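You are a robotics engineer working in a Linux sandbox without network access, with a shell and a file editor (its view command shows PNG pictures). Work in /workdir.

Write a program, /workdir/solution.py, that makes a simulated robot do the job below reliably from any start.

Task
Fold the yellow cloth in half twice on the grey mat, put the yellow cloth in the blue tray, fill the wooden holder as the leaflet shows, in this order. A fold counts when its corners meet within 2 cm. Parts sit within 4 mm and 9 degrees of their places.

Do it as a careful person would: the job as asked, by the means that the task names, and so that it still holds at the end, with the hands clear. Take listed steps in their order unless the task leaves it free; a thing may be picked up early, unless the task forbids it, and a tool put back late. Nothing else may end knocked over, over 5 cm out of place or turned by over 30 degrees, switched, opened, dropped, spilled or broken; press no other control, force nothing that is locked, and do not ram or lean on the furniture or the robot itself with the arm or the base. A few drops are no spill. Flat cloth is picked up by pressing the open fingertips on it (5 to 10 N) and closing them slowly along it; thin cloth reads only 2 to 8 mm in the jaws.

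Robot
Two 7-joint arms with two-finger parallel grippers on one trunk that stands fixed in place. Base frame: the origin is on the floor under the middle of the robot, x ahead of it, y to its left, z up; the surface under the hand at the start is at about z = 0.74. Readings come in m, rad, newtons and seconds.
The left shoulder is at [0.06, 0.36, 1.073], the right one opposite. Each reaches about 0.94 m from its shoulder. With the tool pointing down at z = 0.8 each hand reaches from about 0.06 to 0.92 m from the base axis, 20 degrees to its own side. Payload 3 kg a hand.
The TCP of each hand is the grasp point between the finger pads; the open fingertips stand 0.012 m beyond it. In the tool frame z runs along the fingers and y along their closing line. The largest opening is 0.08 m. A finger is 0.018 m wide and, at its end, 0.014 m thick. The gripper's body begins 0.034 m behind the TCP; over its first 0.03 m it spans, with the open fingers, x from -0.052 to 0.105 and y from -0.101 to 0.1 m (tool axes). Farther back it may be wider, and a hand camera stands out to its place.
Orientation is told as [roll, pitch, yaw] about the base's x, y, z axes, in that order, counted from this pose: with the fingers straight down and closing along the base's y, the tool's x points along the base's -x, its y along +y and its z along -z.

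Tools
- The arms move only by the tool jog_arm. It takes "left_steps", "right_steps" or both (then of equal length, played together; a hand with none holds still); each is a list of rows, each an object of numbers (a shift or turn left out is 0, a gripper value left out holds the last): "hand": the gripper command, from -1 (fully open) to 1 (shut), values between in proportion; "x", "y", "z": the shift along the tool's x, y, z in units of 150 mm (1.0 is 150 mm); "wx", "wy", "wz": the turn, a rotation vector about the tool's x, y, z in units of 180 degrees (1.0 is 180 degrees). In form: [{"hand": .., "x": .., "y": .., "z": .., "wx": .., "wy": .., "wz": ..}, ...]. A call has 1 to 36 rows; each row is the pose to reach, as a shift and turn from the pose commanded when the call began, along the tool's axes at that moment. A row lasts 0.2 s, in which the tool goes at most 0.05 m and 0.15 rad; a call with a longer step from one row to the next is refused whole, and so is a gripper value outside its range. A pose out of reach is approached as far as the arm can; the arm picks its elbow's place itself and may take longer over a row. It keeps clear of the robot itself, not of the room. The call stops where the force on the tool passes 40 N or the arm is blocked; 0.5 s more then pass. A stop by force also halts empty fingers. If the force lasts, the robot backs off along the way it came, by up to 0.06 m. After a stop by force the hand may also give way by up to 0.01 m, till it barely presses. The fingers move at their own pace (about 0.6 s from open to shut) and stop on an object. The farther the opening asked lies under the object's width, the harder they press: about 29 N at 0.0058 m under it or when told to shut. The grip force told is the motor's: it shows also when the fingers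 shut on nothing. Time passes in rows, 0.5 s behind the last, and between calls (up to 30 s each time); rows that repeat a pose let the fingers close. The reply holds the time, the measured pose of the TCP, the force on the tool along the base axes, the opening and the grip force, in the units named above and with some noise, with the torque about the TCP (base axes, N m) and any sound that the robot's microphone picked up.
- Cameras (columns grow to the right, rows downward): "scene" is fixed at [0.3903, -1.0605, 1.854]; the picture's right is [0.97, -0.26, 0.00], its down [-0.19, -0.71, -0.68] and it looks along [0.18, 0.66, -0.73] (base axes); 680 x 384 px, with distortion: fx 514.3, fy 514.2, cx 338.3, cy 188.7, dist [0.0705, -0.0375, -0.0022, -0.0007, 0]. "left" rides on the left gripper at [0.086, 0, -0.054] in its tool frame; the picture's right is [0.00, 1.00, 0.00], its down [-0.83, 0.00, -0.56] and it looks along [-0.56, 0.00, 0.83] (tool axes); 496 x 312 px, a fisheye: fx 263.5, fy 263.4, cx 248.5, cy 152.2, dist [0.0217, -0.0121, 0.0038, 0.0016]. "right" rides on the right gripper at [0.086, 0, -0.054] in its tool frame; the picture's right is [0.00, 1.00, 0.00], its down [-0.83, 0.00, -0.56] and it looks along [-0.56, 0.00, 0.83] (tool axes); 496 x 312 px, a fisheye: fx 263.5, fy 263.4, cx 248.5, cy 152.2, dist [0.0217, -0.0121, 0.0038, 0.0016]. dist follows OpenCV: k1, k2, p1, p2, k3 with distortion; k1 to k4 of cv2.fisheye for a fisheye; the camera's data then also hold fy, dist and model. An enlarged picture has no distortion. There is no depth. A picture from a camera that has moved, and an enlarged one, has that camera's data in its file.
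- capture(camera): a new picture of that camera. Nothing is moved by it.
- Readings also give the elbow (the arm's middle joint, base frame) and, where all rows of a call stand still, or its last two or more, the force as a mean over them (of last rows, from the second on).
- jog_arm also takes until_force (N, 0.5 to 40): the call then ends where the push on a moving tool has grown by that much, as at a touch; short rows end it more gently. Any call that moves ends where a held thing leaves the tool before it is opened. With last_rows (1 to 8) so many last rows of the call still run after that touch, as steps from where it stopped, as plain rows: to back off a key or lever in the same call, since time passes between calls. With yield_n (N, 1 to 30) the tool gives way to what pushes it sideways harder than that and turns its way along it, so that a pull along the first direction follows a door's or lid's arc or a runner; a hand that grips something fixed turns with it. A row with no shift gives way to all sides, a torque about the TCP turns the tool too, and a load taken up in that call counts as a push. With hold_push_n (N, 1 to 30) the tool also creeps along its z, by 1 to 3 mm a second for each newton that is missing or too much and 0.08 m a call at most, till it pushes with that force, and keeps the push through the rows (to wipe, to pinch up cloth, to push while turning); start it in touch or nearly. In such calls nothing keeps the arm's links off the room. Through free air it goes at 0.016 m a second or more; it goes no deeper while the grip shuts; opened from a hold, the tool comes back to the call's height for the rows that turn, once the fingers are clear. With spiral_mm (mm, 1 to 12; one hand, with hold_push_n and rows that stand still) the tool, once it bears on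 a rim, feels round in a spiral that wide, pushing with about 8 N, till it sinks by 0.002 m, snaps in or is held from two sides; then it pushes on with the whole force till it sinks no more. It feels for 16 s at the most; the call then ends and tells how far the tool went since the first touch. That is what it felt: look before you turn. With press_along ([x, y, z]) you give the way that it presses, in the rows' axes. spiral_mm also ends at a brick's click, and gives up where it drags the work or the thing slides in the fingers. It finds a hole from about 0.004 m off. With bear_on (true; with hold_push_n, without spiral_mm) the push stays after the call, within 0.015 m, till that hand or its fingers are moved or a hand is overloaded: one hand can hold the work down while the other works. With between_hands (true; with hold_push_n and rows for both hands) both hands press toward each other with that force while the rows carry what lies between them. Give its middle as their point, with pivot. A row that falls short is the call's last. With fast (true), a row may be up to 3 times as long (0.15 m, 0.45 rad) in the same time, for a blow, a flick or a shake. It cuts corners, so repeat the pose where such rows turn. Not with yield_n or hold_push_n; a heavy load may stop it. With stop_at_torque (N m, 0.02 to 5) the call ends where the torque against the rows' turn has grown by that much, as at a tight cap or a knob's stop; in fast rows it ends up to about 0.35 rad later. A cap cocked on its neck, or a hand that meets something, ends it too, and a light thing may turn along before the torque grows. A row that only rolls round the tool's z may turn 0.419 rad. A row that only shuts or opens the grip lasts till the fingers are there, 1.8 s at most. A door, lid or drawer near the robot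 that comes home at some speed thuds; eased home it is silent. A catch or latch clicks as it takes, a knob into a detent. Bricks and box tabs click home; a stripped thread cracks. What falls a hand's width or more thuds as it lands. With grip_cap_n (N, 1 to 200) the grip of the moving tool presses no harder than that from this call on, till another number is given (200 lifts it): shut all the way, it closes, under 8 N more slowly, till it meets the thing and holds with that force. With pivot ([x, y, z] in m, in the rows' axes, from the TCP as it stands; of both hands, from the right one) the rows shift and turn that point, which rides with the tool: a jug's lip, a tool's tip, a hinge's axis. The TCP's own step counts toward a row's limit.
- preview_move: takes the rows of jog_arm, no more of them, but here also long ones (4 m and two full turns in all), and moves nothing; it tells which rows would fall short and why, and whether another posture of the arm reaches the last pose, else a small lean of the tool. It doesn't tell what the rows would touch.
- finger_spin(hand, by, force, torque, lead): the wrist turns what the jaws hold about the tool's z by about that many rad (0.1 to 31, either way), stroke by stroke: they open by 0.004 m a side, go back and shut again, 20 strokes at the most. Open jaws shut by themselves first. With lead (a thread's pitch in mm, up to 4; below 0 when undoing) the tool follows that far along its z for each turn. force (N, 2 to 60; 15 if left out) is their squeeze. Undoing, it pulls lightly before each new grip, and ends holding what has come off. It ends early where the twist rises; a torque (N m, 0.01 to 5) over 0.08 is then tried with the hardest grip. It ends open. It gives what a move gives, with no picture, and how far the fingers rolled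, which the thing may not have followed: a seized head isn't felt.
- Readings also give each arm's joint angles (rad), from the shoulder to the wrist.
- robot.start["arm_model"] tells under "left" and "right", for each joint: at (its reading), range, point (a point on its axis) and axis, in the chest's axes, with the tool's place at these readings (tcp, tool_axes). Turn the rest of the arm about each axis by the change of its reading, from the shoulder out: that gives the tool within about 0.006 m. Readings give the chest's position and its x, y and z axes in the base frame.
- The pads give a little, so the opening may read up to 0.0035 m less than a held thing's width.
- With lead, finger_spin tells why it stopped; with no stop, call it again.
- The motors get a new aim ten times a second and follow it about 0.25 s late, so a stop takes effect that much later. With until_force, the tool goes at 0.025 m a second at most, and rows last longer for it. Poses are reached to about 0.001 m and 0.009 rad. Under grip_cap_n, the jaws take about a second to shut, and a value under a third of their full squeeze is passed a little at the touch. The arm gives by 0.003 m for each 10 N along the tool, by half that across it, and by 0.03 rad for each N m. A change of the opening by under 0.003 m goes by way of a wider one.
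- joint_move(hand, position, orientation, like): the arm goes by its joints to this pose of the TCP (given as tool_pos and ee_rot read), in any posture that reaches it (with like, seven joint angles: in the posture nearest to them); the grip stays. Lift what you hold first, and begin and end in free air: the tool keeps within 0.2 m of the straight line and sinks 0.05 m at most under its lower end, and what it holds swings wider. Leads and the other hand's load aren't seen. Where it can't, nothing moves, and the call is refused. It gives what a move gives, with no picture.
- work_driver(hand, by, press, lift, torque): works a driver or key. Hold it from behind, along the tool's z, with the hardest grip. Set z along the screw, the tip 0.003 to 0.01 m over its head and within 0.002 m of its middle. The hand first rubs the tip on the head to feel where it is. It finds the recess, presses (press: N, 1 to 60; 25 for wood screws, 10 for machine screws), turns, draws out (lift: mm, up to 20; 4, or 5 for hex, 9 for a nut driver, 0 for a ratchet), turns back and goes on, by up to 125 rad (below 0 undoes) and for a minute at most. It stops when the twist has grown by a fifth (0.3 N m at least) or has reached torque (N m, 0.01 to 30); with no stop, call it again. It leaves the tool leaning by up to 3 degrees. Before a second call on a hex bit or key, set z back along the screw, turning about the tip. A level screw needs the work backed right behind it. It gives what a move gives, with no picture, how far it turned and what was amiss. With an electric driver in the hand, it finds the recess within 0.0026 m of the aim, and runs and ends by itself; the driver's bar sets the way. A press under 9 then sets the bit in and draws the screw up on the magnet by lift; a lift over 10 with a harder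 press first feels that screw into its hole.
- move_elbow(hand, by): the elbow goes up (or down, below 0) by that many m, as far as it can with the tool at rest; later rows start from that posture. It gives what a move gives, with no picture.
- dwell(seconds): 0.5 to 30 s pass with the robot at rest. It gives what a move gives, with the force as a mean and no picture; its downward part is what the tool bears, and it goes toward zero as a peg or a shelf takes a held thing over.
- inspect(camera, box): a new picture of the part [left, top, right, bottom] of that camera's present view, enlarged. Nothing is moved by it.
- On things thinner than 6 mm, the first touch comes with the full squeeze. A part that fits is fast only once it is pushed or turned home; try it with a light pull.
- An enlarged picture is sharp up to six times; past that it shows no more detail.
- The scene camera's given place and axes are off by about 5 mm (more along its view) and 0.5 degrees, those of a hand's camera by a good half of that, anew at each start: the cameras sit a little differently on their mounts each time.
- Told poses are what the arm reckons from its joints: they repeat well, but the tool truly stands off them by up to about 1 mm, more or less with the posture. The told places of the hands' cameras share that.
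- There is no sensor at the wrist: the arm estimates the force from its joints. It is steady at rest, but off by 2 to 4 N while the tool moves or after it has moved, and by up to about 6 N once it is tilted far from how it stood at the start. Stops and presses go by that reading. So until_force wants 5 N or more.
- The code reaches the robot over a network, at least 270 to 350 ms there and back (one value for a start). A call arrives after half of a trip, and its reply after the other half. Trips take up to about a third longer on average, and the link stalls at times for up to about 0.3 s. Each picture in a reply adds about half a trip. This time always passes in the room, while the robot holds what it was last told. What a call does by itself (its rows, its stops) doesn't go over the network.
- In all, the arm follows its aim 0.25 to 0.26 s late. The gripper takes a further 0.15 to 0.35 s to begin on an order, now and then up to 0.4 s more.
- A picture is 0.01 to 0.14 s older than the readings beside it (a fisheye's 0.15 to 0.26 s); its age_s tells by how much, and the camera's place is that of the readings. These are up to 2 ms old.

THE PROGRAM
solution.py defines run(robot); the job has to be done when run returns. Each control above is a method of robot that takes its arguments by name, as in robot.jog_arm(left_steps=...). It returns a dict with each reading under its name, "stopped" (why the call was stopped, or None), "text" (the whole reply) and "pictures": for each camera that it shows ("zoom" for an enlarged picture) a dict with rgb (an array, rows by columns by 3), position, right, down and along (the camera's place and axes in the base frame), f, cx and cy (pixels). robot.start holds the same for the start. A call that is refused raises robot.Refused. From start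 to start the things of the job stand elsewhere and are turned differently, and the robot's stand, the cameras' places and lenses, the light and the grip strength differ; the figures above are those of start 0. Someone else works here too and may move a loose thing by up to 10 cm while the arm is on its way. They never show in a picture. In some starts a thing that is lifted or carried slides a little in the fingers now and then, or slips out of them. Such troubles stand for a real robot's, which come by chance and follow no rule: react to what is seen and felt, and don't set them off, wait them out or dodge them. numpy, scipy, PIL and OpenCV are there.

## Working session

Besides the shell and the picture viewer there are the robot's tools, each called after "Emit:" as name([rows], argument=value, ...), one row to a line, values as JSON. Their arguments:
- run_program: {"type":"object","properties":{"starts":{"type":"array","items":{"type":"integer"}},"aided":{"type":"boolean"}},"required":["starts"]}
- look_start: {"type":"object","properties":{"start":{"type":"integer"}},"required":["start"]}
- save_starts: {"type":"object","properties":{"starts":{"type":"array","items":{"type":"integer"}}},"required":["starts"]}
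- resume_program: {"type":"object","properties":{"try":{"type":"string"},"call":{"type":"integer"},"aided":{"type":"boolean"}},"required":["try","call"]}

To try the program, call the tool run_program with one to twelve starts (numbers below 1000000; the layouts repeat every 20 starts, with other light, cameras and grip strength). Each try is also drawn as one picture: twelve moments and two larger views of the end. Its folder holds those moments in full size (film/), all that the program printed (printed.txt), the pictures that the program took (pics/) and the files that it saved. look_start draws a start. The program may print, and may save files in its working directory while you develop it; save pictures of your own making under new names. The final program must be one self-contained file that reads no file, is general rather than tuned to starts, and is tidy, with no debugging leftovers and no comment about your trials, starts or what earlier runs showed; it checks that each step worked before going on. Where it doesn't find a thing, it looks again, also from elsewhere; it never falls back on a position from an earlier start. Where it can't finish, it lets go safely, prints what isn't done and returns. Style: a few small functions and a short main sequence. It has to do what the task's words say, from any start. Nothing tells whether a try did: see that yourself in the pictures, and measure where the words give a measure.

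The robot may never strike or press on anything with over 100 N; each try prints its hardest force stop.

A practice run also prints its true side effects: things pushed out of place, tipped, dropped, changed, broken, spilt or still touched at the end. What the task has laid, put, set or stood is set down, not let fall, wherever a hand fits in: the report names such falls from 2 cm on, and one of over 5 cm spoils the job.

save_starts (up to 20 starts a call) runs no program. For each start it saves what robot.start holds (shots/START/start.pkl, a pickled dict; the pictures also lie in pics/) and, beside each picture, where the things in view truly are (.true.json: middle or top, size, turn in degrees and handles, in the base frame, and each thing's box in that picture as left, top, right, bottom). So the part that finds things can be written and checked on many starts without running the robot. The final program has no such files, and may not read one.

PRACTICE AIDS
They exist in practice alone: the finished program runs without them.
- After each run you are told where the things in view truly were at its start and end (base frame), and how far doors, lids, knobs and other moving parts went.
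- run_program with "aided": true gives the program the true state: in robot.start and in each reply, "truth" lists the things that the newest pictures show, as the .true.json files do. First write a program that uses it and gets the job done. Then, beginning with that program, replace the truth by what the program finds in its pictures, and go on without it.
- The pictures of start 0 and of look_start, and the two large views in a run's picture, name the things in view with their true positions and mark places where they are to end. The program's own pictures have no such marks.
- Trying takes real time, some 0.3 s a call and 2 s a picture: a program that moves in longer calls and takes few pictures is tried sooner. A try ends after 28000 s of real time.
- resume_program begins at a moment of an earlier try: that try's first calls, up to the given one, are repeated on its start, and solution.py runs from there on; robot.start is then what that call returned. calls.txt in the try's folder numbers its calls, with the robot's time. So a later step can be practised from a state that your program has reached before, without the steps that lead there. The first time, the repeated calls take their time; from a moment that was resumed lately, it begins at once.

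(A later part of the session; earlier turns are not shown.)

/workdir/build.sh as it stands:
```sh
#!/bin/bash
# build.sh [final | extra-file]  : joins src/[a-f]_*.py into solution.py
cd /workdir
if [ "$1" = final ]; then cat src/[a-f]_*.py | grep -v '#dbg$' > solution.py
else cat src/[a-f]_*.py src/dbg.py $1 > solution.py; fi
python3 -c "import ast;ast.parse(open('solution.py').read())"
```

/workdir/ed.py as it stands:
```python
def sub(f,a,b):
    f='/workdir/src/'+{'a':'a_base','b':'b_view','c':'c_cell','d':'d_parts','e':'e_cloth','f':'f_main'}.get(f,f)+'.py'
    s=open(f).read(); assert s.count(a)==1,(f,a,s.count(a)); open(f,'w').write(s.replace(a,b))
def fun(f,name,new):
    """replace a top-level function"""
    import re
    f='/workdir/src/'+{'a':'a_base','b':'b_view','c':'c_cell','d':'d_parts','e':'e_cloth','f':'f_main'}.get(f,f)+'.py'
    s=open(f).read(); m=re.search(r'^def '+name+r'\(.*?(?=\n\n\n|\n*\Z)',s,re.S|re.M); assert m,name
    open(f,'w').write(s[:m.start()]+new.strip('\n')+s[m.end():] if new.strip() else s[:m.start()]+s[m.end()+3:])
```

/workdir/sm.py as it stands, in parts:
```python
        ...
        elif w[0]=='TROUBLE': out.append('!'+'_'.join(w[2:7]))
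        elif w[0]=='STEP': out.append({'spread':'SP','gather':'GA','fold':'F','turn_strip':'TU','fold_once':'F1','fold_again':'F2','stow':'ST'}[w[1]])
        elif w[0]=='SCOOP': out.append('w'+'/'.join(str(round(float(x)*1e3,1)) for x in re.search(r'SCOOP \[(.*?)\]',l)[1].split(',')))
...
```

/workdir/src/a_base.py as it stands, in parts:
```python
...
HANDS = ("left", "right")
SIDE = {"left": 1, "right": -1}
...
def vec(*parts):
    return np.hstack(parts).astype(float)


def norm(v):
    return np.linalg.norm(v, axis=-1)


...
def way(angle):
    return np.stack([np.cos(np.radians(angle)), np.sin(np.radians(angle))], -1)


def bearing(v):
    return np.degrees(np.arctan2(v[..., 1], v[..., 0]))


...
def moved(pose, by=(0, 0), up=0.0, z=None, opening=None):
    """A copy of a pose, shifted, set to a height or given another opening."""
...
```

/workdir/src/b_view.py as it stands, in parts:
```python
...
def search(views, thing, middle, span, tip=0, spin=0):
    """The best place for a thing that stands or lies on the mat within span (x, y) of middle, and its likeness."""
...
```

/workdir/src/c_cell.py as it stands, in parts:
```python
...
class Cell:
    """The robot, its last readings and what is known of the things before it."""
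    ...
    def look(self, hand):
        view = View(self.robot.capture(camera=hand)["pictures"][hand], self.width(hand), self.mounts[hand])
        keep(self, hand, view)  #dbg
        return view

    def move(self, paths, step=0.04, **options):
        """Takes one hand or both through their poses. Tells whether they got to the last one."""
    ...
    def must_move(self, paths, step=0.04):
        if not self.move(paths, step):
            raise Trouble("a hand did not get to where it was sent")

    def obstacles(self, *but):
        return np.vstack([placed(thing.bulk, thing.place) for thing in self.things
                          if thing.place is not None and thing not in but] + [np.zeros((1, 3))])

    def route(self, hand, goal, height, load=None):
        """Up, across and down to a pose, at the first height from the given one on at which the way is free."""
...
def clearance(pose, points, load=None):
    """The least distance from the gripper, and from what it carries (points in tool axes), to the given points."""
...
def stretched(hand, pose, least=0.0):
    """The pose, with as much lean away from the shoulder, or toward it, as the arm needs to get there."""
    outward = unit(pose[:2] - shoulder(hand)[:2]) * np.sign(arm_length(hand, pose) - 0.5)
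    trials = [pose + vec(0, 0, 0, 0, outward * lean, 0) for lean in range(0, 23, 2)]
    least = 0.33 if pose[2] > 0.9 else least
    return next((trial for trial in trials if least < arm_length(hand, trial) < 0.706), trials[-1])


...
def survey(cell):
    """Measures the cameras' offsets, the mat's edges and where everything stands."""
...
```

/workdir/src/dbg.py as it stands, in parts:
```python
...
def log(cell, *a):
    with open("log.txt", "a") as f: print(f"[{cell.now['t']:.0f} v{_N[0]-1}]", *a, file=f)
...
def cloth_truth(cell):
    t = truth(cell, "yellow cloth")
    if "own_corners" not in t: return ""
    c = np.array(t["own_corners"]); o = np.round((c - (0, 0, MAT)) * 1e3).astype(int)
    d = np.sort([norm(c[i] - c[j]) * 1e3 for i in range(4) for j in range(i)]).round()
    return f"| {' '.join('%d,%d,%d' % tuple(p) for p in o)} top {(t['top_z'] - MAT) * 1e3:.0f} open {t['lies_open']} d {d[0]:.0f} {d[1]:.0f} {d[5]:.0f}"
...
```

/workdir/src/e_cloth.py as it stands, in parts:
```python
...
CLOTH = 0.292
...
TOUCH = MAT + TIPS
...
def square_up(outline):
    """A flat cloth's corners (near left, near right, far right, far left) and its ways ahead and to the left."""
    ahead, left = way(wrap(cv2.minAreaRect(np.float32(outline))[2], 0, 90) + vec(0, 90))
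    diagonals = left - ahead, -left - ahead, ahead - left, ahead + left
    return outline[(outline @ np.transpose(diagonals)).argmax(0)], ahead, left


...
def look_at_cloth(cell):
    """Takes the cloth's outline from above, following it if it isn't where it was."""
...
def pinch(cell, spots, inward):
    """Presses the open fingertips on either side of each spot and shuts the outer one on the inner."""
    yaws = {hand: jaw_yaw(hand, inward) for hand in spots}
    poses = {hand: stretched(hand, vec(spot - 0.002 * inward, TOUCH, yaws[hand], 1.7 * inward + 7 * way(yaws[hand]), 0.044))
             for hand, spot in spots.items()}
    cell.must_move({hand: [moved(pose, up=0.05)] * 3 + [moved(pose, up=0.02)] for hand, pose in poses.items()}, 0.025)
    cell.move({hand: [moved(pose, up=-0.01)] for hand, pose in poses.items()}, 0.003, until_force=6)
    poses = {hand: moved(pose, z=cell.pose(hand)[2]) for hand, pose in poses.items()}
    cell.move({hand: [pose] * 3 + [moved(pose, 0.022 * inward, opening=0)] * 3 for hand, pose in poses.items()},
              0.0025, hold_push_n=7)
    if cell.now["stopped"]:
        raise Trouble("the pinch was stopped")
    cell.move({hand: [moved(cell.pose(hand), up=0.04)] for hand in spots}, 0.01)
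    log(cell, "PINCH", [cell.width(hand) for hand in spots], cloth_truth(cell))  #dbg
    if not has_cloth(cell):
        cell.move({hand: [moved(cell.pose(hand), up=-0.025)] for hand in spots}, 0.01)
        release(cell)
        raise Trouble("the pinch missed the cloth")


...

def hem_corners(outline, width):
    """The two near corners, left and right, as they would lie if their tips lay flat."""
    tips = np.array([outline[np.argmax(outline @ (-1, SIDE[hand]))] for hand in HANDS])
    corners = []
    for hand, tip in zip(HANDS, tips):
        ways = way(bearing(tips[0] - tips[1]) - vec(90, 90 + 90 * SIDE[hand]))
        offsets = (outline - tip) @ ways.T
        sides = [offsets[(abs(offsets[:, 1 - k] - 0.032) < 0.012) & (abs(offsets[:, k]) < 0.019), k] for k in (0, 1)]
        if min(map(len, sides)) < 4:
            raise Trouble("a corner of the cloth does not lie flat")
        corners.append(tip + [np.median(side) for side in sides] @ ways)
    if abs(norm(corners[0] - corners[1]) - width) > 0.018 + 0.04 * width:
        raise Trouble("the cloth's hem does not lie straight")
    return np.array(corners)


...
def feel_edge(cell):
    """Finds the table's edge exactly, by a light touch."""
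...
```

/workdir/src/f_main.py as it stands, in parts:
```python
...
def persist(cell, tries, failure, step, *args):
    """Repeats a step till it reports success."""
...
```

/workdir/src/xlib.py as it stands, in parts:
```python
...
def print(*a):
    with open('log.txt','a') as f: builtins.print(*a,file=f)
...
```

View /workdir/v/a.png

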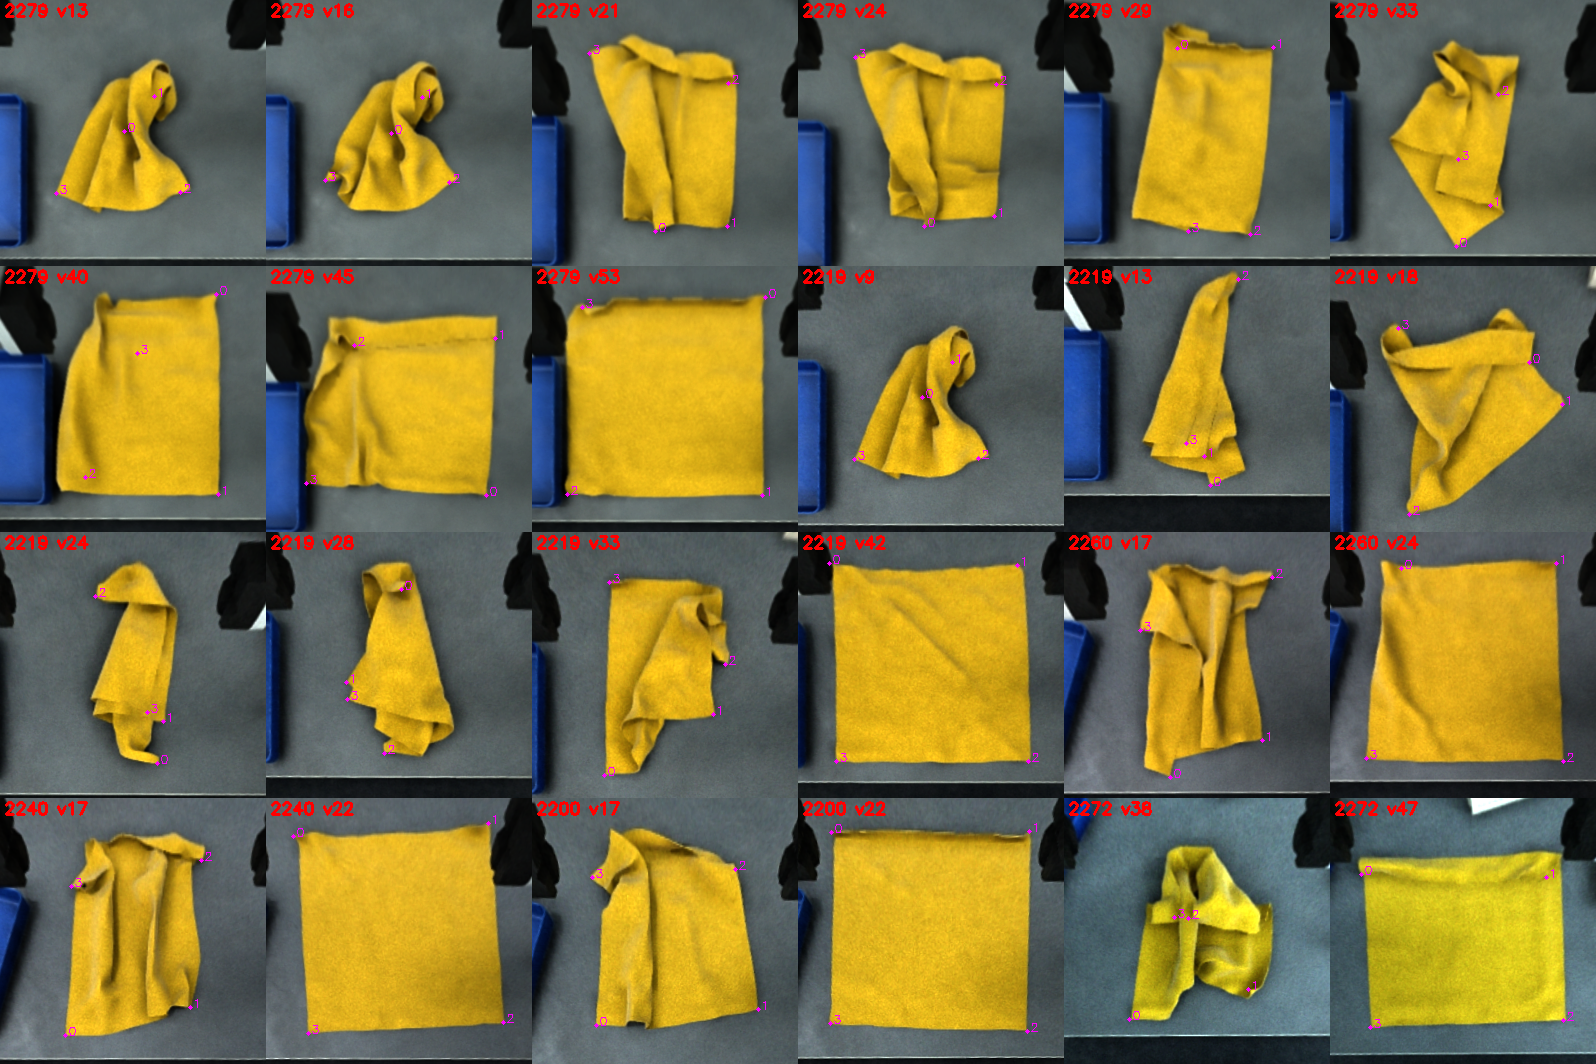

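```bash
cd /workdir && for d in runs/04[236]_* runs/03[67]_*; do python3 - "$d" <<'E'
import sys,re
L=open(sys.argv[1]+'/log.txt').readlines(); o=[]
for i,l in enumerate(L):
    if '] PINCH' in l:
        w=re.search(r'PINCH \[(.*?)\]',l)
        if not w: continue
        m=re.search(r'LAG (\[\[.*?\]\])',L[i-1]); lag='' if not m else 'lag'+'/'.join(str(round(r[2]*1e3)) for r in eval(m[1]))
        o.append('/'.join(str(round(float(x)*1e3,1)) for x in w[1].split(','))+lag)
print(sys.argv[1][5:],' '.join(o))
E
done
```

```text
042_start2200 3.4/2.5 2.8/2.5
042_start2204 2.3/2.9
042_start2207 2.7/3.0lag4/4
042_start2212 2.8/3.1
042_start2213 2.9/2.7 3.1/4.6 2.6lag4 2.9/2.3lag3/4 2.6 3.4lag5 2.3/4.6 3.5lag4 3.6/2.6lag5/3 2.7lag4 3.0/10.7lag3/4
042_start2214 2.3/2.9
042_start2215 2.6/2.6
042_start2216 2.7/2.9
042_start2217 2.7/3.2
042_start2218 2.9/2.6lag4/3
042_start2219 0.6/2.9lag3/4 2.9/2.6lag2/3 2.6/0.0lag3/5 2.6 2.2/2.6lag3/5 2.6/2.2lag2/4
042_start2230 2.2/2.4
043_start2240 3.6/2.9 2.4/2.9 4.3/4.3 2.4/10.6 7.0/2.9lag3/6 2.4/0.0lag3/5
043_start2241 2.2/3.3
043_start2242 2.4/3.5lag3/5 2.6/2.6 11.2/3.5lag3/6 4.4/4.4lag5/6
043_start2243 2.2/2.5
043_start2245 2.6/3.2lag3/4
043_start2246 2.7/2.7 2.7/3.6
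043_start2247 2.6/3.4lag3/4
043_start2248 2.9/2.7lag3/4 2.6/4.2 3.6/2.7
043_start2249 3.0/3.0
043_start2251 2.6/3.0 2.2/3.3lag1/4
043_start2252 2.7/2.7
043_start2253 2.2/2.7
046_start2260 3.6/3.2lag4/4 2.0/2.4
046_start2261 3.0/3.0
046_start2262 2.9/3.1lag2/6 2.4/2.7lag3/5 2.4/2.5lag4/5 2.4/2.6 2.4/3.1lag3/4 0.0/2.7lag2/5 2.7/2.5lag2/3
046_start2266 2.2/2.5 2.7/2.8
046_start2267 2.7/3.5lag4/4
046_start2268 2.7/2.7lag2/4 2.5/3.6lag2/4
046_start2270 2.4/2.7
046_start2271 2.5/3.0
046_start2272 2.6/3.0 2.6/3.6 2.6/3.0 2.6/3.6 2.0 2.6/2.6
046_start2274 2.6/3.1lag5/4
046_start2278 2.2/2.6 2.4/3.0lag4/3 2.2/2.4lag4/3
046_start2279 2.6/0.0lag3/5 3.1/2.9 2.1/0.0lag2/6 3.1/2.9lag3/5 2.6 2.6/2.9lag3/4 7.8/2.6 2.6/2.9lag2/4
036_start2160 2.9/2.6 2.6/2.9
036_start2163 2.3/2.7
036_start2164 2.7/3.1
036_start2165 2.5/3.6lag4/5
036_start2167 2.7/3.5lag4/5
036_start2168 3.0/2.9
036_start2169 2.9/2.2
036_start2170 2.2/2.4 2.6/3.7
036_start2173 2.8/3.1
036_start2176 2.1/3.0
037_start2180 3.2/2.4 2.4/2.4 1.8 4.2/2.1lag3/5 4.9/2.8lag2/4 4.9 0.0/3.8 5.3/2.8lag3/4 2.8/6.6lag3/4 0.0/3.2 5.3/2.4lag3/4 2.4/7.0 1.8 2.4/3.5 2.4/10.1 2.8/8.4lag1/4
037_start2181 2.8/3.8lag2/5
037_start2182 2.7/3.9lag3/4
037_start2183 2.7/2.7lag5/2
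037_start2184 2.6/2.9 2.6/4.4 2.6/3.9 0.0 0.0 2.9/1.8lag4/3 0.0 2.9/2.3lag5/3 9.6/2.6 2.3/0.0 3.9 2.6/3.4 2.6/2.9 0.0/3.6 2.1 4.2/7.5lag4/3 4.4/2.9 3.4/2.1lag3/5 2.1lag4
037_start2185 2.4/3.0lag4/5
037_start2186 2.5/2.5lag4/2 2.9/9.7 2.2lag4 3.2/2.9lag5/4 2.5/3.6 3.6/2.5lag5/3 3.2lag5 2.2/4.0lag4/5 3.6/2.9lag5/2
037_start2187 2.6/3.5lag3/5 2.6/2.6lag3/5 2.3lag4 2.6/2.6lag3/6 3.2/2.9lag4/5 2.9/2.9lag3/4 2.3 3.8/2.0lag4/5 7.5/4.9lag6/4 3.8/3.2lag4/6 3.8lag6 3.8lag5 3.2/1.7lag4/4 3.2/2.6lag2/5
037_start2188 2.6/3.0lag4/5 3.0/3.6lag4/4 2.3 3.6/2.3lag5/4 3.6/6.9lag5/5 5.0/3.3lag4/5 2.3lag5 3.6/3.0lag4/4 2.6/3.0lag4/4
037_start2189 2.9/2.6lag4/2
037_start2190 2.8/8.9 2.4 0.0/2.2 2.9/3.1lag2/4 0.0 2.6/6.6lag4/3 4.3/3.7 3.7/3.5 4.8 3.6/2.0 2.4/1.6
037_start2191 2.7/3.4
```

```bash
cd /workdir && cat pl.sh; ./pl.sh 046 2279 80 93 | cut -c1-400; grep -n "" runs/046_start2279/calls.txt | sed -n 38,52p | cut -c1-200
```

```text
#!/bin/bash
# pl.sh run start from to : parts log, compact
awk -v a=$3 -v b=${4:-99999} '{t=substr($1,2)+0} t>=a && t<=b' runs/$1_start$2/log.txt | sed -E "s/np.float64//g; s/ +/ /g; s/([0-9]\.[0-9]{3})[0-9]+/\1/g; s/([0-9]{2})\.[0-9]+/\1/g; s/, 'foot_top_z.*//; s/\b0\./\./g; s/ \. / 0 /g; s/ \. / 0 /g; s/deburring //; s/dusting //; s/ bottle//; s/finger cot //; s/'//g" | cut -c1-${W:-150}
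[91 v15] LAG [[.001, .0, .003, .001, .002, -.057], [.0, .001, .005, -.115, .014, -.002]] [] {left: array([ .609, .229, .794, -88, 1.724, -7.223, 0 ]),
[93 v15] PINCH [.002, .0] | 671,148,1 726,101,1 597,60,1 608,242,50 top 59 open .3 d 72 115 190
38:38 76.1 s capture
39:39 80.6 s jog_arm
40:40 81.0 s capture
41:41 81.5 s capture
42:42 83.8 s jog_arm
43:43 85.9 s jog_arm
44:44 89.6 s jog_arm
45:45 91.2 s jog_arm
46:46 92.6 s dwell
47:47 94.0 s jog_arm
48:48 98.0 s jog_arm
49:49 100.6 s jog_arm
50:50 103.3 s jog_arm
51:51 107.6 s jog_arm
52:52 108.0 s capture
```

```bash
cd /workdir && for d in runs/046_* runs/042_*; do echo -n "${d: -4} "; grep -h "pressed" $d/log.txt | sed -E 's/np.float64//g; s/.*pressed \[([^]]*)\].*/\1/; s/[() ]//g' | head -5 | tr '\n' ' '; echo; done
```

```text
2260 0.0026,0.0025 0.0025 0.0034,0.0029 0.0047 
2261 0.002,0.0023 0.0011 0.0024,0.0026 0.0036 
2262 0.0028,0.0022 0.0031,0.002 0.0031 0.0042,0.0026 
2266 0.002,0.0026 0.0018 0.0031,0.0029 0.0041 
2267 0.0023,0.0025 0.0021 0.0032,0.0029 0.0047 
2268 0.0025,0.0028 0.0026 0.0035,0.0029 0.0049 
2270 0.0037,0.0027 0.0018 0.0032,0.0029 0.0045 
2271 0.0023,0.0027 0.0025 0.0035,0.0033 0.0046 
2272 0.0021,0.0024 0.0024 0.0032,0.0029 0.0044 
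2274 0.0022,0.0028 0.0022 0.0031,0.0029 0.0046 
2278 0.0024,0.0025 0.0024,0.0022 0.0023 0.0035,0.0029 0.0045 
2279 0.0023,0.0027 0.0024 0.0034,0.0031 
2200 0.0025,0.0024 0.0025 0.0034,0.0027 0.005 
2204 0.0025,0.0031 0.0025 0.0035,0.0031 0.0046 
2207 0.002,0.0027 0.0021 0.0031,0.0027 0.0045 
2212 0.0022,0.0022 0.0023 0.0024,0.003 0.0045 
2213 0.0024,0.0018 0.0022 0.0033,0.0019 0.0045 
2214 0.002,0.0019 0.0022 0.0031,0.0022 0.0045 
2215 0.0026,0.003 0.0029 0.0036,0.0036 0.0051 
2216 0.0022,0.0026 0.0021 0.0033,0.0028 0.0045 
2217 0.0023,0.003 0.002 0.003,0.0034 0.0048 
2218 0.0024,0.0022 0.0027 0.0035,0.0026 0.0051 
2219 0.0023,0.0026 0.0024 0.0035,0.0031 0.0047 
2230 0.0038,0.0028 0.0025,0.0029 0.0041,0.0022 0.0024 0.0034,0.0026 
```

```bash
cd /workdir && cat > p.py <<'E'
from ed import *
sub('e','''    poses = {hand: stretched(hand, vec(spot - 0.002 * inward, TOUCH, yaws[hand], 1.7 * inward + 7 * way(yaws[hand]), 0.044))
''','''    lean = np.interp(norm(np.ptp(list(spots.values()), axis=0)), (0.112, 0.14), (7, 0)) * (len(spots) - 1)
    poses = {hand: stretched(hand, vec(spot - 0.002 * inward, TOUCH, yaws[hand], 1.7 * inward + lean * way(yaws[hand]), 0.044))
''')
sub('e','''def hem_corners(outline, width):''','''def sweep(cell):
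    """Holds the cloth down at one side and sweeps the other flat with the fingertips; the sides by turns."""
    holder, sweeper = HANDS[::-1] if cell.history[-2:] == [sweep] * 2 else HANDS
    hem = square_up(cell.cloth)[0][:2]
    facing, points = bearing(hem[0] - hem[1]) - 90, cell.obstacles()

    def pose(hand, across):
        spot = hem[HANDS.index(holder)] + 0.069 * way(facing) + across * way(facing + 90 * SIDE[sweeper])
        return stretched(hand, vec(spot, TOUCH + 0.0022, facing - 90 * SIDE[hand], 0, 0, 0.08))

    starts = {holder: pose(holder, 0.025), sweeper: pose(sweeper, 0.145)}
    ends = [pose(sweeper, across) for across in np.arange(0.145, CLOTH + 0.012, 0.005)]
    end = ends[np.argmax([clearance(end, points) < 0.005 for end in ends[1:]] + [True])]
    cell.must_move({hand: cell.route(hand, moved(start, up=0.04), 0.9) + [moved(start, up=0.015)] for hand, start in starts.items()})
    cell.move({holder: [moved(starts[holder], up=-0.008)]}, 0.003, until_force=8)
    cell.move({sweeper: [starts[sweeper]] * 2 + [end, moved(end, up=0.04)]}, 0.008)
    cell.look(sweeper); log(cell, "swept", round(norm(end[:2] - starts[holder][:2]) + .025, 3), cell.now[holder + "_ft_force"], cloth_truth(cell))  #dbg
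    cell.move({hand: [moved(cell.pose(hand), z=TOUCH + 0.06)] for hand in HANDS}, 0.015)


def hem_corners(outline, width):''')
E
PYTHONPATH=. python3 p.py
cat > x10.py <<'E'

def run(robot):
    cell = Cell(robot)
    survey(cell); persist(cell, 14, "lane", clear_lane); feel_edge(cell)
    look_at_cloth(cell); persist(cell, 14, "lane", clear_lane)
    for step in (spread, sweep):
        cell.history.append(step); log(cell, "STEP", step.__name__)
        try: step(cell)
        except Trouble as t: log(cell, "TROUBLE", t); return
        look_at_cloth(cell)
E
./build.sh x10.py; sed -i "s/'stow':'ST'/'stow':'ST','sweep':'SW'/" sm.py
```

```text
(no output)
```

Emit:
run_program(starts=[2281,2282,2286,2287,2288,2291,2292,2298,2299,2302,2306,2312], aided=true)

```text
start 2281: the program ran to its end; ended at 177 s after 90 calls; force stops 0; side effects: none; picture: runs/047_start2281/film.png
truly, at the start (base frame, m): yellow cloth middle [0.671, 0.027, 0.755], its own corners [[0.684, 0.049, 0.741], [0.73, -0.003, 0.741], [0.573, -0.042, 0.741], [0.593, 0.153, 0.741]], 33% lying open; grey mat top [0.83, 0.045, 0.74], turned -90.0 degrees; cloth tray top [0.809, 0.371, 0.744], turned -60.0 degrees; finger cot jar middle [0.766, -0.073, 0.769], turned 50.0 degrees; cleaner bottle middle [0.549, -0.289, 0.79], turned 106.0 degrees; oil bottle middle [0.519, -0.123, 0.787], turned -96.0 degrees; dusting brush middle [0.633, -0.369, 0.787], turned -100.0 degrees; deburring stone middle [0.546, -0.211, 0.777], turned -104.0 degrees; wooden holder middle [0.755, -0.285, 0.754], turned -90.0 degrees; blue tray middle [0.809, 0.371, 0.754], turned -60.0 degrees
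truly, at the end (base frame, m): yellow cloth middle [0.662, 0.059, 0.745], its own corners [[0.507, 0.183, 0.741], [0.56, -0.105, 0.75], [0.706, -0.065, 0.77], [0.703, 0.211, 0.743]], 75% lying open; grey mat top [0.83, 0.045, 0.74], turned -90.0 degrees; cloth tray top [0.809, 0.371, 0.744], turned -60.0 degrees; finger cot jar middle [0.679, -0.464, 0.769], turned 48.0 degrees; cleaner bottle middle [0.549, -0.289, 0.79], turned 106.0 degrees; oil bottle middle [0.628, -0.235, 0.787], turned -96.0 degrees; dusting brush middle [0.633, -0.369, 0.787], turned -100.0 degrees; deburring stone middle [0.546, -0.211, 0.777], turned -104.0 degrees; wooden holder middle [0.755, -0.285, 0.754], turned -90.0 degrees; leaflet middle [0.969, -0.244, 0.873], turned -76.0 degrees

start 2282: the program ran to its end; ended at 180 s after 88 calls; force stops 0; side effects: none; picture: runs/047_start2282/film.png
truly, at the start (base frame, m): yellow cloth middle [0.775, 0.117, 0.758], its own corners [[0.789, 0.141, 0.745], [0.832, 0.084, 0.741], [0.676, 0.083, 0.741], [0.699, 0.249, 0.742]], 34% lying open; grey mat top [0.93, 0.095, 0.74], turned -90.0 degrees; cloth tray top [0.784, 0.411, 0.744], turned -67.0 degrees; finger cot jar middle [0.678, -0.414, 0.769], turned 155.0 degrees; cleaner bottle middle [0.667, -0.159, 0.79], turned 149.0 degrees; oil bottle middle [0.81, -0.374, 0.787], turned -108.0 degrees; dusting brush middle [0.653, -0.237, 0.787], turned -105.0 degrees; deburring stone middle [0.745, -0.16, 0.777], turned -38.0 degrees; wooden holder middle [0.855, -0.235, 0.754], turned -90.0 degrees; blue tray middle [0.784, 0.411, 0.754], turned -67.0 degrees
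truly, at the end (base frame, m): yellow cloth middle [0.75, 0.031, 0.745], its own corners [[0.62, 0.179, 0.741], [0.66, 0.029, 0.741], [0.837, -0.082, 0.743], [0.823, 0.16, 0.742]], 61% lying open; grey mat top [0.93, 0.095, 0.74], turned -90.0 degrees; cloth tray top [0.784, 0.411, 0.744], turned -67.0 degrees; finger cot jar middle [0.678, -0.414, 0.769], turned 155.0 degrees; cleaner bottle middle [0.721, -0.298, 0.79], turned 149.0 degrees; oil bottle middle [0.81, -0.374, 0.787], turned -108.0 degrees; dusting brush middle [0.653, -0.237, 0.787], turned -105.0 degrees; deburring stone middle [0.731, -0.216, 0.777], turned -61.0 degrees; wooden holder middle [0.855, -0.235, 0.754], turned -90.0 degrees; blue tray middle [0.784, 0.411, 0.754], turned -67.0 degrees

start 2286: the program ran to its end; ended at 270 s after 136 calls; force stops 0; side effects: none; picture: runs/047_start2286/film.png
truly, at the start (base frame, m): yellow cloth middle [0.64, 0.079, 0.758], its own corners [[0.64, 0.116, 0.741], [0.697, 0.065, 0.741], [0.604, -0.036, 0.741], [0.52, 0.16, 0.741]], 31% lying open; grey mat top [0.78, 0.045, 0.74], turned -90.0 degrees; cloth tray top [0.605, 0.341, 0.744], turned -59.0 degrees; finger cot jar middle [0.555, -0.152, 0.769], turned 34.0 degrees; cleaner bottle middle [0.673, -0.114, 0.79], turned -2.0 degrees; oil bottle middle [0.476, -0.438, 0.787], turned 72.0 degrees; dusting brush middle [0.515, -0.22, 0.787], turned -96.0 degrees; deburring stone middle [0.593, -0.254, 0.777], turned -91.0 degrees; wooden holder middle [0.705, -0.285, 0.754], turned -90.0 degrees; blue tray middle [0.605, 0.341, 0.754], turned -59.0 degrees
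truly, at the end (base frame, m): yellow cloth middle [0.643, -0.002, 0.741], its own corners [[0.471, 0.117, 0.741], [0.536, -0.169, 0.75], [0.764, -0.127, 0.749], [0.713, 0.165, 0.744]], 90% lying open; grey mat top [0.78, 0.045, 0.74], turned -90.0 degrees; cloth tray top [0.605, 0.341, 0.744], turned -59.0 degrees; finger cot jar middle [0.55, -0.346, 0.769], turned 34.0 degrees; cleaner bottle middle [0.599, -0.446, 0.79], turned -4.0 degrees; oil bottle middle [0.476, -0.438, 0.787], turned 72.0 degrees; dusting brush middle [0.69, -0.457, 0.787], turned -6.0 degrees; deburring stone middle [0.528, -0.507, 0.777], turned -91.0 degrees; wooden holder middle [0.705, -0.285, 0.754], turned -90.0 degrees; blue tray middle [0.605, 0.341, 0.754], turned -59.0 degrees
Trying again: the cleaner bottle slipped

start 2287: the program ran to its end; ended at 160 s after 82 calls; force stops 0; side effects: none; picture: runs/047_start2287/film.png
truly, at the start (base frame, m): yellow cloth middle [0.714, 0.106, 0.758], its own corners [[0.72, 0.129, 0.743], [0.766, 0.077, 0.741], [0.625, 0.044, 0.741], [0.611, 0.206, 0.742]], 29% lying open; grey mat top [0.88, 0.045, 0.74], turned -90.0 degrees; cloth tray top [0.828, 0.415, 0.744], turned -122.0 degrees; finger cot jar middle [0.589, -0.444, 0.769], turned 74.0 degrees; cleaner bottle middle [0.813, -0.14, 0.79], turned 68.0 degrees; oil bottle middle [0.731, -0.443, 0.787], turned 56.0 degrees; dusting brush middle [0.674, -0.264, 0.787], turned -123.0 degrees; deburring stone middle [0.719, -0.153, 0.777], turned -35.0 degrees; wooden holder middle [0.805, -0.285, 0.754], turned -90.0 degrees
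truly, at the end (base frame, m): yellow cloth middle [0.725, 0.104, 0.743], its own corners [[0.564, 0.233, 0.741], [0.616, -0.054, 0.75], [0.819, -0.006, 0.759], [0.805, 0.258, 0.745]], 83% lying open; grey mat top [0.88, 0.045, 0.74], turned -90.0 degrees; cloth tray top [0.828, 0.415, 0.744], turned -122.0 degrees; finger cot jar middle [0.589, -0.444, 0.769], turned 74.0 degrees; cleaner bottle middle [0.631, -0.187, 0.79], turned 67.0 degrees; oil bottle middle [0.731, -0.443, 0.787], turned 56.0 degrees; dusting brush middle [0.674, -0.264, 0.787], turned -123.0 degrees; deburring stone middle [0.719, -0.153, 0.777], turned -35.0 degrees; wooden holder middle [0.805, -0.285, 0.754], turned -90.0 degrees

start 2288: the program ran to its end; ended at 177 s after 92 calls; force stops 0; side effects: none; picture: runs/047_start2288/film.png
truly, at the start (base frame, m): yellow cloth middle [0.729, 0.059, 0.759], its own corners [[0.727, 0.076, 0.741], [0.78, 0.031, 0.741], [0.643, -0.009, 0.741], [0.636, 0.174, 0.742]], 32% lying open; grey mat top [0.88, -0.005, 0.74], turned -90.0 degrees; cloth tray top [0.856, 0.309, 0.744], turned -110.0 degrees; finger cot jar middle [0.745, -0.555, 0.769], turned 74.0 degrees; cleaner bottle middle [0.795, -0.193, 0.79], turned -109.0 degrees; oil bottle middle [0.703, -0.251, 0.787], turned -80.0 degrees; dusting brush middle [0.63, -0.351, 0.787], turned -70.0 degrees; deburring stone middle [0.635, -0.225, 0.777], turned -59.0 degrees; wooden holder middle [0.805, -0.335, 0.754], turned -90.0 degrees; blue tray middle [0.856, 0.309, 0.754], turned -110.0 degrees
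truly, at the end (base frame, m): yellow cloth middle [0.739, 0.014, 0.743], its own corners [[0.57, 0.136, 0.741], [0.63, -0.149, 0.751], [0.84, -0.112, 0.762], [0.814, 0.175, 0.743]], 87% lying open; grey mat top [0.88, -0.005, 0.74], turned -90.0 degrees; cloth tray top [0.856, 0.309, 0.744], turned -110.0 degrees; finger cot jar middle [0.745, -0.555, 0.769], turned 74.0 degrees; cleaner bottle middle [0.665, -0.433, 0.79], turned -109.0 degrees; oil bottle middle [0.703, -0.251, 0.787], turned -80.0 degrees; dusting brush middle [0.63, -0.351, 0.787], turned -70.0 degrees; deburring stone middle [0.594, -0.274, 0.777], turned -89.0 degrees; wooden holder middle [0.805, -0.335, 0.754], turned -90.0 degrees; blue tray middle [0.856, 0.309, 0.754], turned -110.0 degrees

start 2291: the program ran to its end; ended at 204 s after 104 calls; force stops 0; side effects: none; picture: runs/047_start2291/film.png
truly, at the start (base frame, m): yellow cloth middle [0.706, 0.113, 0.756], its own corners [[0.694, 0.14, 0.742], [0.77, 0.111, 0.741], [0.669, -0.006, 0.741], [0.577, 0.174, 0.742]], 33% lying open; grey mat top [0.83, 0.045, 0.74], turned -90.0 degrees; cloth tray top [0.708, 0.39, 0.744], turned -66.0 degrees; finger cot jar middle [0.576, -0.437, 0.769], turned -43.0 degrees; cleaner bottle middle [0.676, -0.075, 0.79], turned -157.0 degrees; oil bottle middle [0.582, -0.301, 0.787], turned -56.0 degrees; dusting brush middle [0.665, -0.337, 0.787], turned -80.0 degrees; deburring stone middle [0.578, -0.233, 0.777], turned -74.0 degrees; blue tray middle [0.708, 0.39, 0.754], turned -66.0 degrees; wooden holder middle [0.755, -0.285, 0.754], turned -90.0 degrees
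truly, at the end (base frame, m): yellow cloth middle [0.669, 0.065, 0.742], its own corners [[0.509, 0.197, 0.743], [0.55, -0.093, 0.748], [0.782, -0.067, 0.768], [0.754, 0.221, 0.746]], 89% lying open; grey mat top [0.83, 0.045, 0.74], turned -90.0 degrees; cloth tray top [0.708, 0.39, 0.744], turned -66.0 degrees; finger cot jar middle [0.576, -0.437, 0.769], turned -43.0 degrees; cleaner bottle middle [0.679, -0.458, 0.79], turned -166.0 degrees; oil bottle middle [0.582, -0.301, 0.787], turned -56.0 degrees; dusting brush middle [0.665, -0.337, 0.787], turned -80.0 degrees; deburring stone middle [0.578, -0.233, 0.777], turned -74.0 degrees; wooden holder middle [0.755, -0.285, 0.754], turned -90.0 degrees; blue tray middle [0.708, 0.39, 0.754], turned -66.0 degrees
Trying again: the cleaner bottle slipped
Trying again: the cleaner bottle slipped

start 2292: the program ran to its end; ended at 148 s after 71 calls; force stops 0; side effects: none; picture: runs/047_start2292/film.png
truly, at the start (base frame, m): yellow cloth middle [0.711, 0.052, 0.759], its own corners [[0.722, 0.07, 0.743], [0.762, 0.008, 0.741], [0.62, -0.003, 0.741], [0.635, 0.169, 0.742]], 27% lying open; grey mat top [0.83, -0.005, 0.74], turned -90.0 degrees; cloth tray top [0.773, 0.286, 0.744], turned -117.0 degrees; finger cot jar middle [0.751, -0.512, 0.769], turned -23.0 degrees; cleaner bottle middle [0.692, -0.118, 0.79], turned -15.0 degrees; oil bottle middle [0.53, -0.118, 0.787], turned -54.0 degrees; dusting brush middle [0.63, -0.419, 0.787], turned -73.0 degrees; deburring stone middle [0.709, -0.173, 0.777], turned -43.0 degrees; wooden holder middle [0.755, -0.335, 0.754], turned -90.0 degrees
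truly, at the end (base frame, m): yellow cloth middle [0.718, 0.048, 0.755], its own corners [[0.729, 0.064, 0.742], [0.762, 0.008, 0.741], [0.616, -0.002, 0.748], [0.663, 0.181, 0.749]], 28% lying open; grey mat top [0.83, -0.005, 0.74], turned -90.0 degrees; cloth tray top [0.773, 0.286, 0.744], turned -117.0 degrees; finger cot jar middle [0.751, -0.512, 0.769], turned -23.0 degrees; cleaner bottle middle [0.618, -0.312, 0.79], turned -15.0 degrees; oil bottle middle [0.587, -0.493, 0.787], turned -54.0 degrees; dusting brush middle [0.63, -0.419, 0.787], turned -73.0 degrees; deburring stone middle [0.547, -0.373, 0.777], turned -89.0 degrees; blue tray middle [0.773, 0.286, 0.754], turned -117.0 degrees; wooden holder middle [0.755, -0.335, 0.754], turned -90.0 degrees; leaflet middle [0.995, -0.211, 0.873], turned -72.0 degrees

start 2298: the program ran to its end; ended at 294 s after 153 calls; force stops 0; side effects: none; picture: runs/047_start2298/film.png
truly, at the start (base frame, m): yellow cloth middle [0.757, 0.172, 0.754], its own corners [[0.777, 0.193, 0.741], [0.814, 0.129, 0.741], [0.657, 0.121, 0.741], [0.689, 0.303, 0.742]], 30% lying open; grey mat top [0.88, 0.145, 0.74], turned -90.0 degrees; cloth tray top [0.76, 0.504, 0.744], turned -71.0 degrees; finger cot jar middle [0.597, -0.279, 0.769], turned 160.0 degrees; cleaner bottle middle [0.575, -0.078, 0.79], turned -180.0 degrees; oil bottle middle [0.641, -0.151, 0.787], turned 21.0 degrees; dusting brush middle [0.718, -0.121, 0.787], turned -102.0 degrees; deburring stone middle [0.627, -0.069, 0.777], turned -82.0 degrees; wooden holder middle [0.805, -0.185, 0.754], turned -90.0 degrees
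truly, at the end (base frame, m): yellow cloth middle [0.724, 0.119, 0.743], its own corners [[0.562, 0.244, 0.741], [0.614, -0.044, 0.75], [0.83, -0.015, 0.753], [0.783, 0.275, 0.743]], 84% lying open; grey mat top [0.88, 0.145, 0.74], turned -90.0 degrees; cloth tray top [0.76, 0.504, 0.744], turned -71.0 degrees; finger cot jar middle [0.597, -0.279, 0.769], turned 160.0 degrees; cleaner bottle middle [0.684, -0.339, 0.79], turned 180.0 degrees; oil bottle middle [0.609, -0.178, 0.787], turned 9.0 degrees; dusting brush middle [0.775, -0.358, 0.787], turned -41.0 degrees; deburring stone middle [0.676, -0.229, 0.777], turned 61.0 degrees; wooden holder middle [0.805, -0.185, 0.754], turned -90.0 degrees
Trying again: the deburring stone slipped
Trying again: the oil bottle slipped

start 2299: the program ran to its end; ended at 186 s after 95 calls; force stops 0; side effects: none; picture: runs/047_start2299/film.png
truly, at the start (base frame, m): yellow cloth middle [0.671, 0.134, 0.756], its own corners [[0.673, 0.147, 0.741], [0.726, 0.101, 0.741], [0.581, 0.062, 0.741], [0.579, 0.25, 0.742]], 31% lying open; grey mat top [0.83, 0.095, 0.74], turned -90.0 degrees; cloth tray top [0.609, 0.399, 0.744], turned -90.0 degrees; finger cot jar middle [0.673, 0.001, 0.769], turned 28.0 degrees; cleaner bottle middle [0.599, -0.38, 0.79], turned 5.0 degrees; oil bottle middle [0.605, -0.175, 0.787], turned -165.0 degrees; dusting brush middle [0.632, -0.301, 0.787], turned -110.0 degrees; deburring stone middle [0.619, -0.227, 0.777], turned -85.0 degrees; blue tray middle [0.609, 0.399, 0.754], turned -90.0 degrees; wooden holder middle [0.755, -0.235, 0.754], turned -90.0 degrees
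truly, at the end (base frame, m): yellow cloth middle [0.683, 0.109, 0.742], its own corners [[0.547, 0.265, 0.741], [0.538, -0.026, 0.751], [0.772, -0.032, 0.745], [0.828, 0.224, 0.747]], 90% lying open; grey mat top [0.83, 0.095, 0.74], turned -90.0 degrees; cloth tray top [0.609, 0.399, 0.744], turned -90.0 degrees; finger cot jar middle [0.698, -0.426, 0.769], turned 28.0 degrees; cleaner bottle middle [0.599, -0.38, 0.79], turned 5.0 degrees; oil bottle middle [0.547, -0.206, 0.787], turned -165.0 degrees; dusting brush middle [0.632, -0.301, 0.787], turned -110.0 degrees; deburring stone middle [0.619, -0.227, 0.777], turned -85.0 degrees; wooden holder middle [0.755, -0.235, 0.754], turned -90.0 degrees; blue tray middle [0.609, 0.399, 0.754], turned -90.0 degrees; leaflet middle [0.956, -0.285, 0.873], turned -97.0 degrees

start 2302: the program ran to its end; ended at 186 s after 89 calls; force stops 0; side effects: none; picture: runs/047_start2302/film.png
truly, at the start (base frame, m): yellow cloth middle [0.775, 0.117, 0.758], its own corners [[0.789, 0.141, 0.745], [0.832, 0.084, 0.741], [0.676, 0.083, 0.741], [0.699, 0.249, 0.742]], 34% lying open; grey mat top [0.93, 0.095, 0.74], turned -90.0 degrees; cloth tray top [0.784, 0.411, 0.744], turned -67.0 degrees; finger cot jar middle [0.678, -0.414, 0.769], turned 155.0 degrees; cleaner bottle middle [0.667, -0.159, 0.79], turned 149.0 degrees; oil bottle middle [0.81, -0.374, 0.787], turned -108.0 degrees; dusting brush middle [0.653, -0.237, 0.787], turned -105.0 degrees; deburring stone middle [0.745, -0.16, 0.777], turned -38.0 degrees
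truly, at the end (base frame, m): yellow cloth middle [0.762, -0.029, 0.746], its own corners [[0.61, 0.092, 0.741], [0.643, -0.071, 0.741], [0.851, -0.121, 0.741], [0.851, 0.118, 0.744]], 69% lying open; grey mat top [0.93, 0.095, 0.74], turned -90.0 degrees; cloth tray top [0.784, 0.411, 0.744], turned -67.0 degrees; finger cot jar middle [0.678, -0.414, 0.769], turned 155.0 degrees; cleaner bottle middle [0.712, -0.308, 0.79], turned 149.0 degrees; oil bottle middle [0.81, -0.374, 0.787], turned -108.0 degrees; dusting brush middle [0.653, -0.237, 0.787], turned -105.0 degrees; deburring stone middle [0.734, -0.216, 0.777], turned -60.0 degrees; wooden holder middle [0.855, -0.235, 0.754], turned -90.0 degrees

start 2306: the program ran to its end; ended at 230 s after 123 calls; force stops 0; side effects: none; picture: runs/047_start2306/film.png
truly, at the start (base frame, m): yellow cloth middle [0.64, 0.079, 0.758], its own corners [[0.64, 0.116, 0.741], [0.697, 0.065, 0.741], [0.604, -0.036, 0.741], [0.52, 0.16, 0.741]], 31% lying open; grey mat top [0.78, 0.045, 0.74], turned -90.0 degrees; cloth tray top [0.605, 0.341, 0.744], turned -59.0 degrees; finger cot jar middle [0.555, -0.152, 0.769], turned 34.0 degrees; cleaner bottle middle [0.673, -0.114, 0.79], turned -2.0 degrees; oil bottle middle [0.476, -0.438, 0.787], turned 72.0 degrees; dusting brush middle [0.515, -0.22, 0.787], turned -96.0 degrees; deburring stone middle [0.593, -0.254, 0.777], turned -91.0 degrees; blue tray middle [0.605, 0.341, 0.754], turned -59.0 degrees; wooden holder middle [0.705, -0.285, 0.754], turned -90.0 degrees
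truly, at the end (base frame, m): yellow cloth middle [0.645, -0.007, 0.743], its own corners [[0.474, 0.109, 0.741], [0.543, -0.176, 0.748], [0.728, -0.128, 0.764], [0.719, 0.159, 0.746]], 85% lying open; grey mat top [0.78, 0.045, 0.74], turned -90.0 degrees; cloth tray top [0.605, 0.341, 0.744], turned -59.0 degrees; finger cot jar middle [0.577, -0.459, 0.769], turned 34.0 degrees; cleaner bottle middle [0.569, -0.348, 0.79], turned -2.0 degrees; oil bottle middle [0.476, -0.438, 0.787], turned 72.0 degrees; dusting brush middle [0.488, -0.298, 0.787], turned -156.0 degrees; deburring stone middle [0.678, -0.458, 0.777], turned -90.0 degrees; wooden holder middle [0.705, -0.285, 0.754], turned -90.0 degrees; blue tray middle [0.605, 0.341, 0.754], turned -59.0 degrees

start 2312: the program ran to its end; ended at 221 s after 111 calls; force stops 0; side effects: none; picture: runs/047_start2312/film.png
truly, at the start (base frame, m): yellow cloth middle [0.711, 0.052, 0.759], its own corners [[0.722, 0.07, 0.743], [0.762, 0.009, 0.741], [0.62, -0.003, 0.741], [0.635, 0.169, 0.742]], 27% lying open; grey mat top [0.83, -0.005, 0.74], turned -90.0 degrees; cloth tray top [0.773, 0.286, 0.744], turned -117.0 degrees; finger cot jar middle [0.751, -0.512, 0.769], turned -23.0 degrees; cleaner bottle middle [0.692, -0.118, 0.79], turned -15.0 degrees; oil bottle middle [0.53, -0.117, 0.787], turned -54.0 degrees; dusting brush middle [0.63, -0.419, 0.787], turned -73.0 degrees; deburring stone middle [0.709, -0.173, 0.777], turned -43.0 degrees; blue tray middle [0.773, 0.286, 0.754], turned -117.0 degrees; wooden holder middle [0.755, -0.335, 0.754], turned -90.0 degrees
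truly, at the end (base frame, m): yellow cloth middle [0.69, -0.024, 0.744], its own corners [[0.533, 0.089, 0.744], [0.588, -0.195, 0.75], [0.713, -0.103, 0.744], [0.756, 0.125, 0.754]], 77% lying open; grey mat top [0.83, -0.005, 0.74], turned -90.0 degrees; cloth tray top [0.773, 0.286, 0.744], turned -117.0 degrees; finger cot jar middle [0.751, -0.512, 0.769], turned -23.0 degrees; cleaner bottle middle [0.614, -0.312, 0.79], turned -15.0 degrees; oil bottle middle [0.556, -0.382, 0.787], turned -54.0 degrees; dusting brush middle [0.63, -0.419, 0.787], turned -73.0 degrees; deburring stone middle [0.655, -0.51, 0.777], turned -121.0 degrees; wooden holder middle [0.755, -0.335, 0.754], turned -90.0 degrees; blue tray middle [0.773, 0.286, 0.754], turned -117.0 degrees
```

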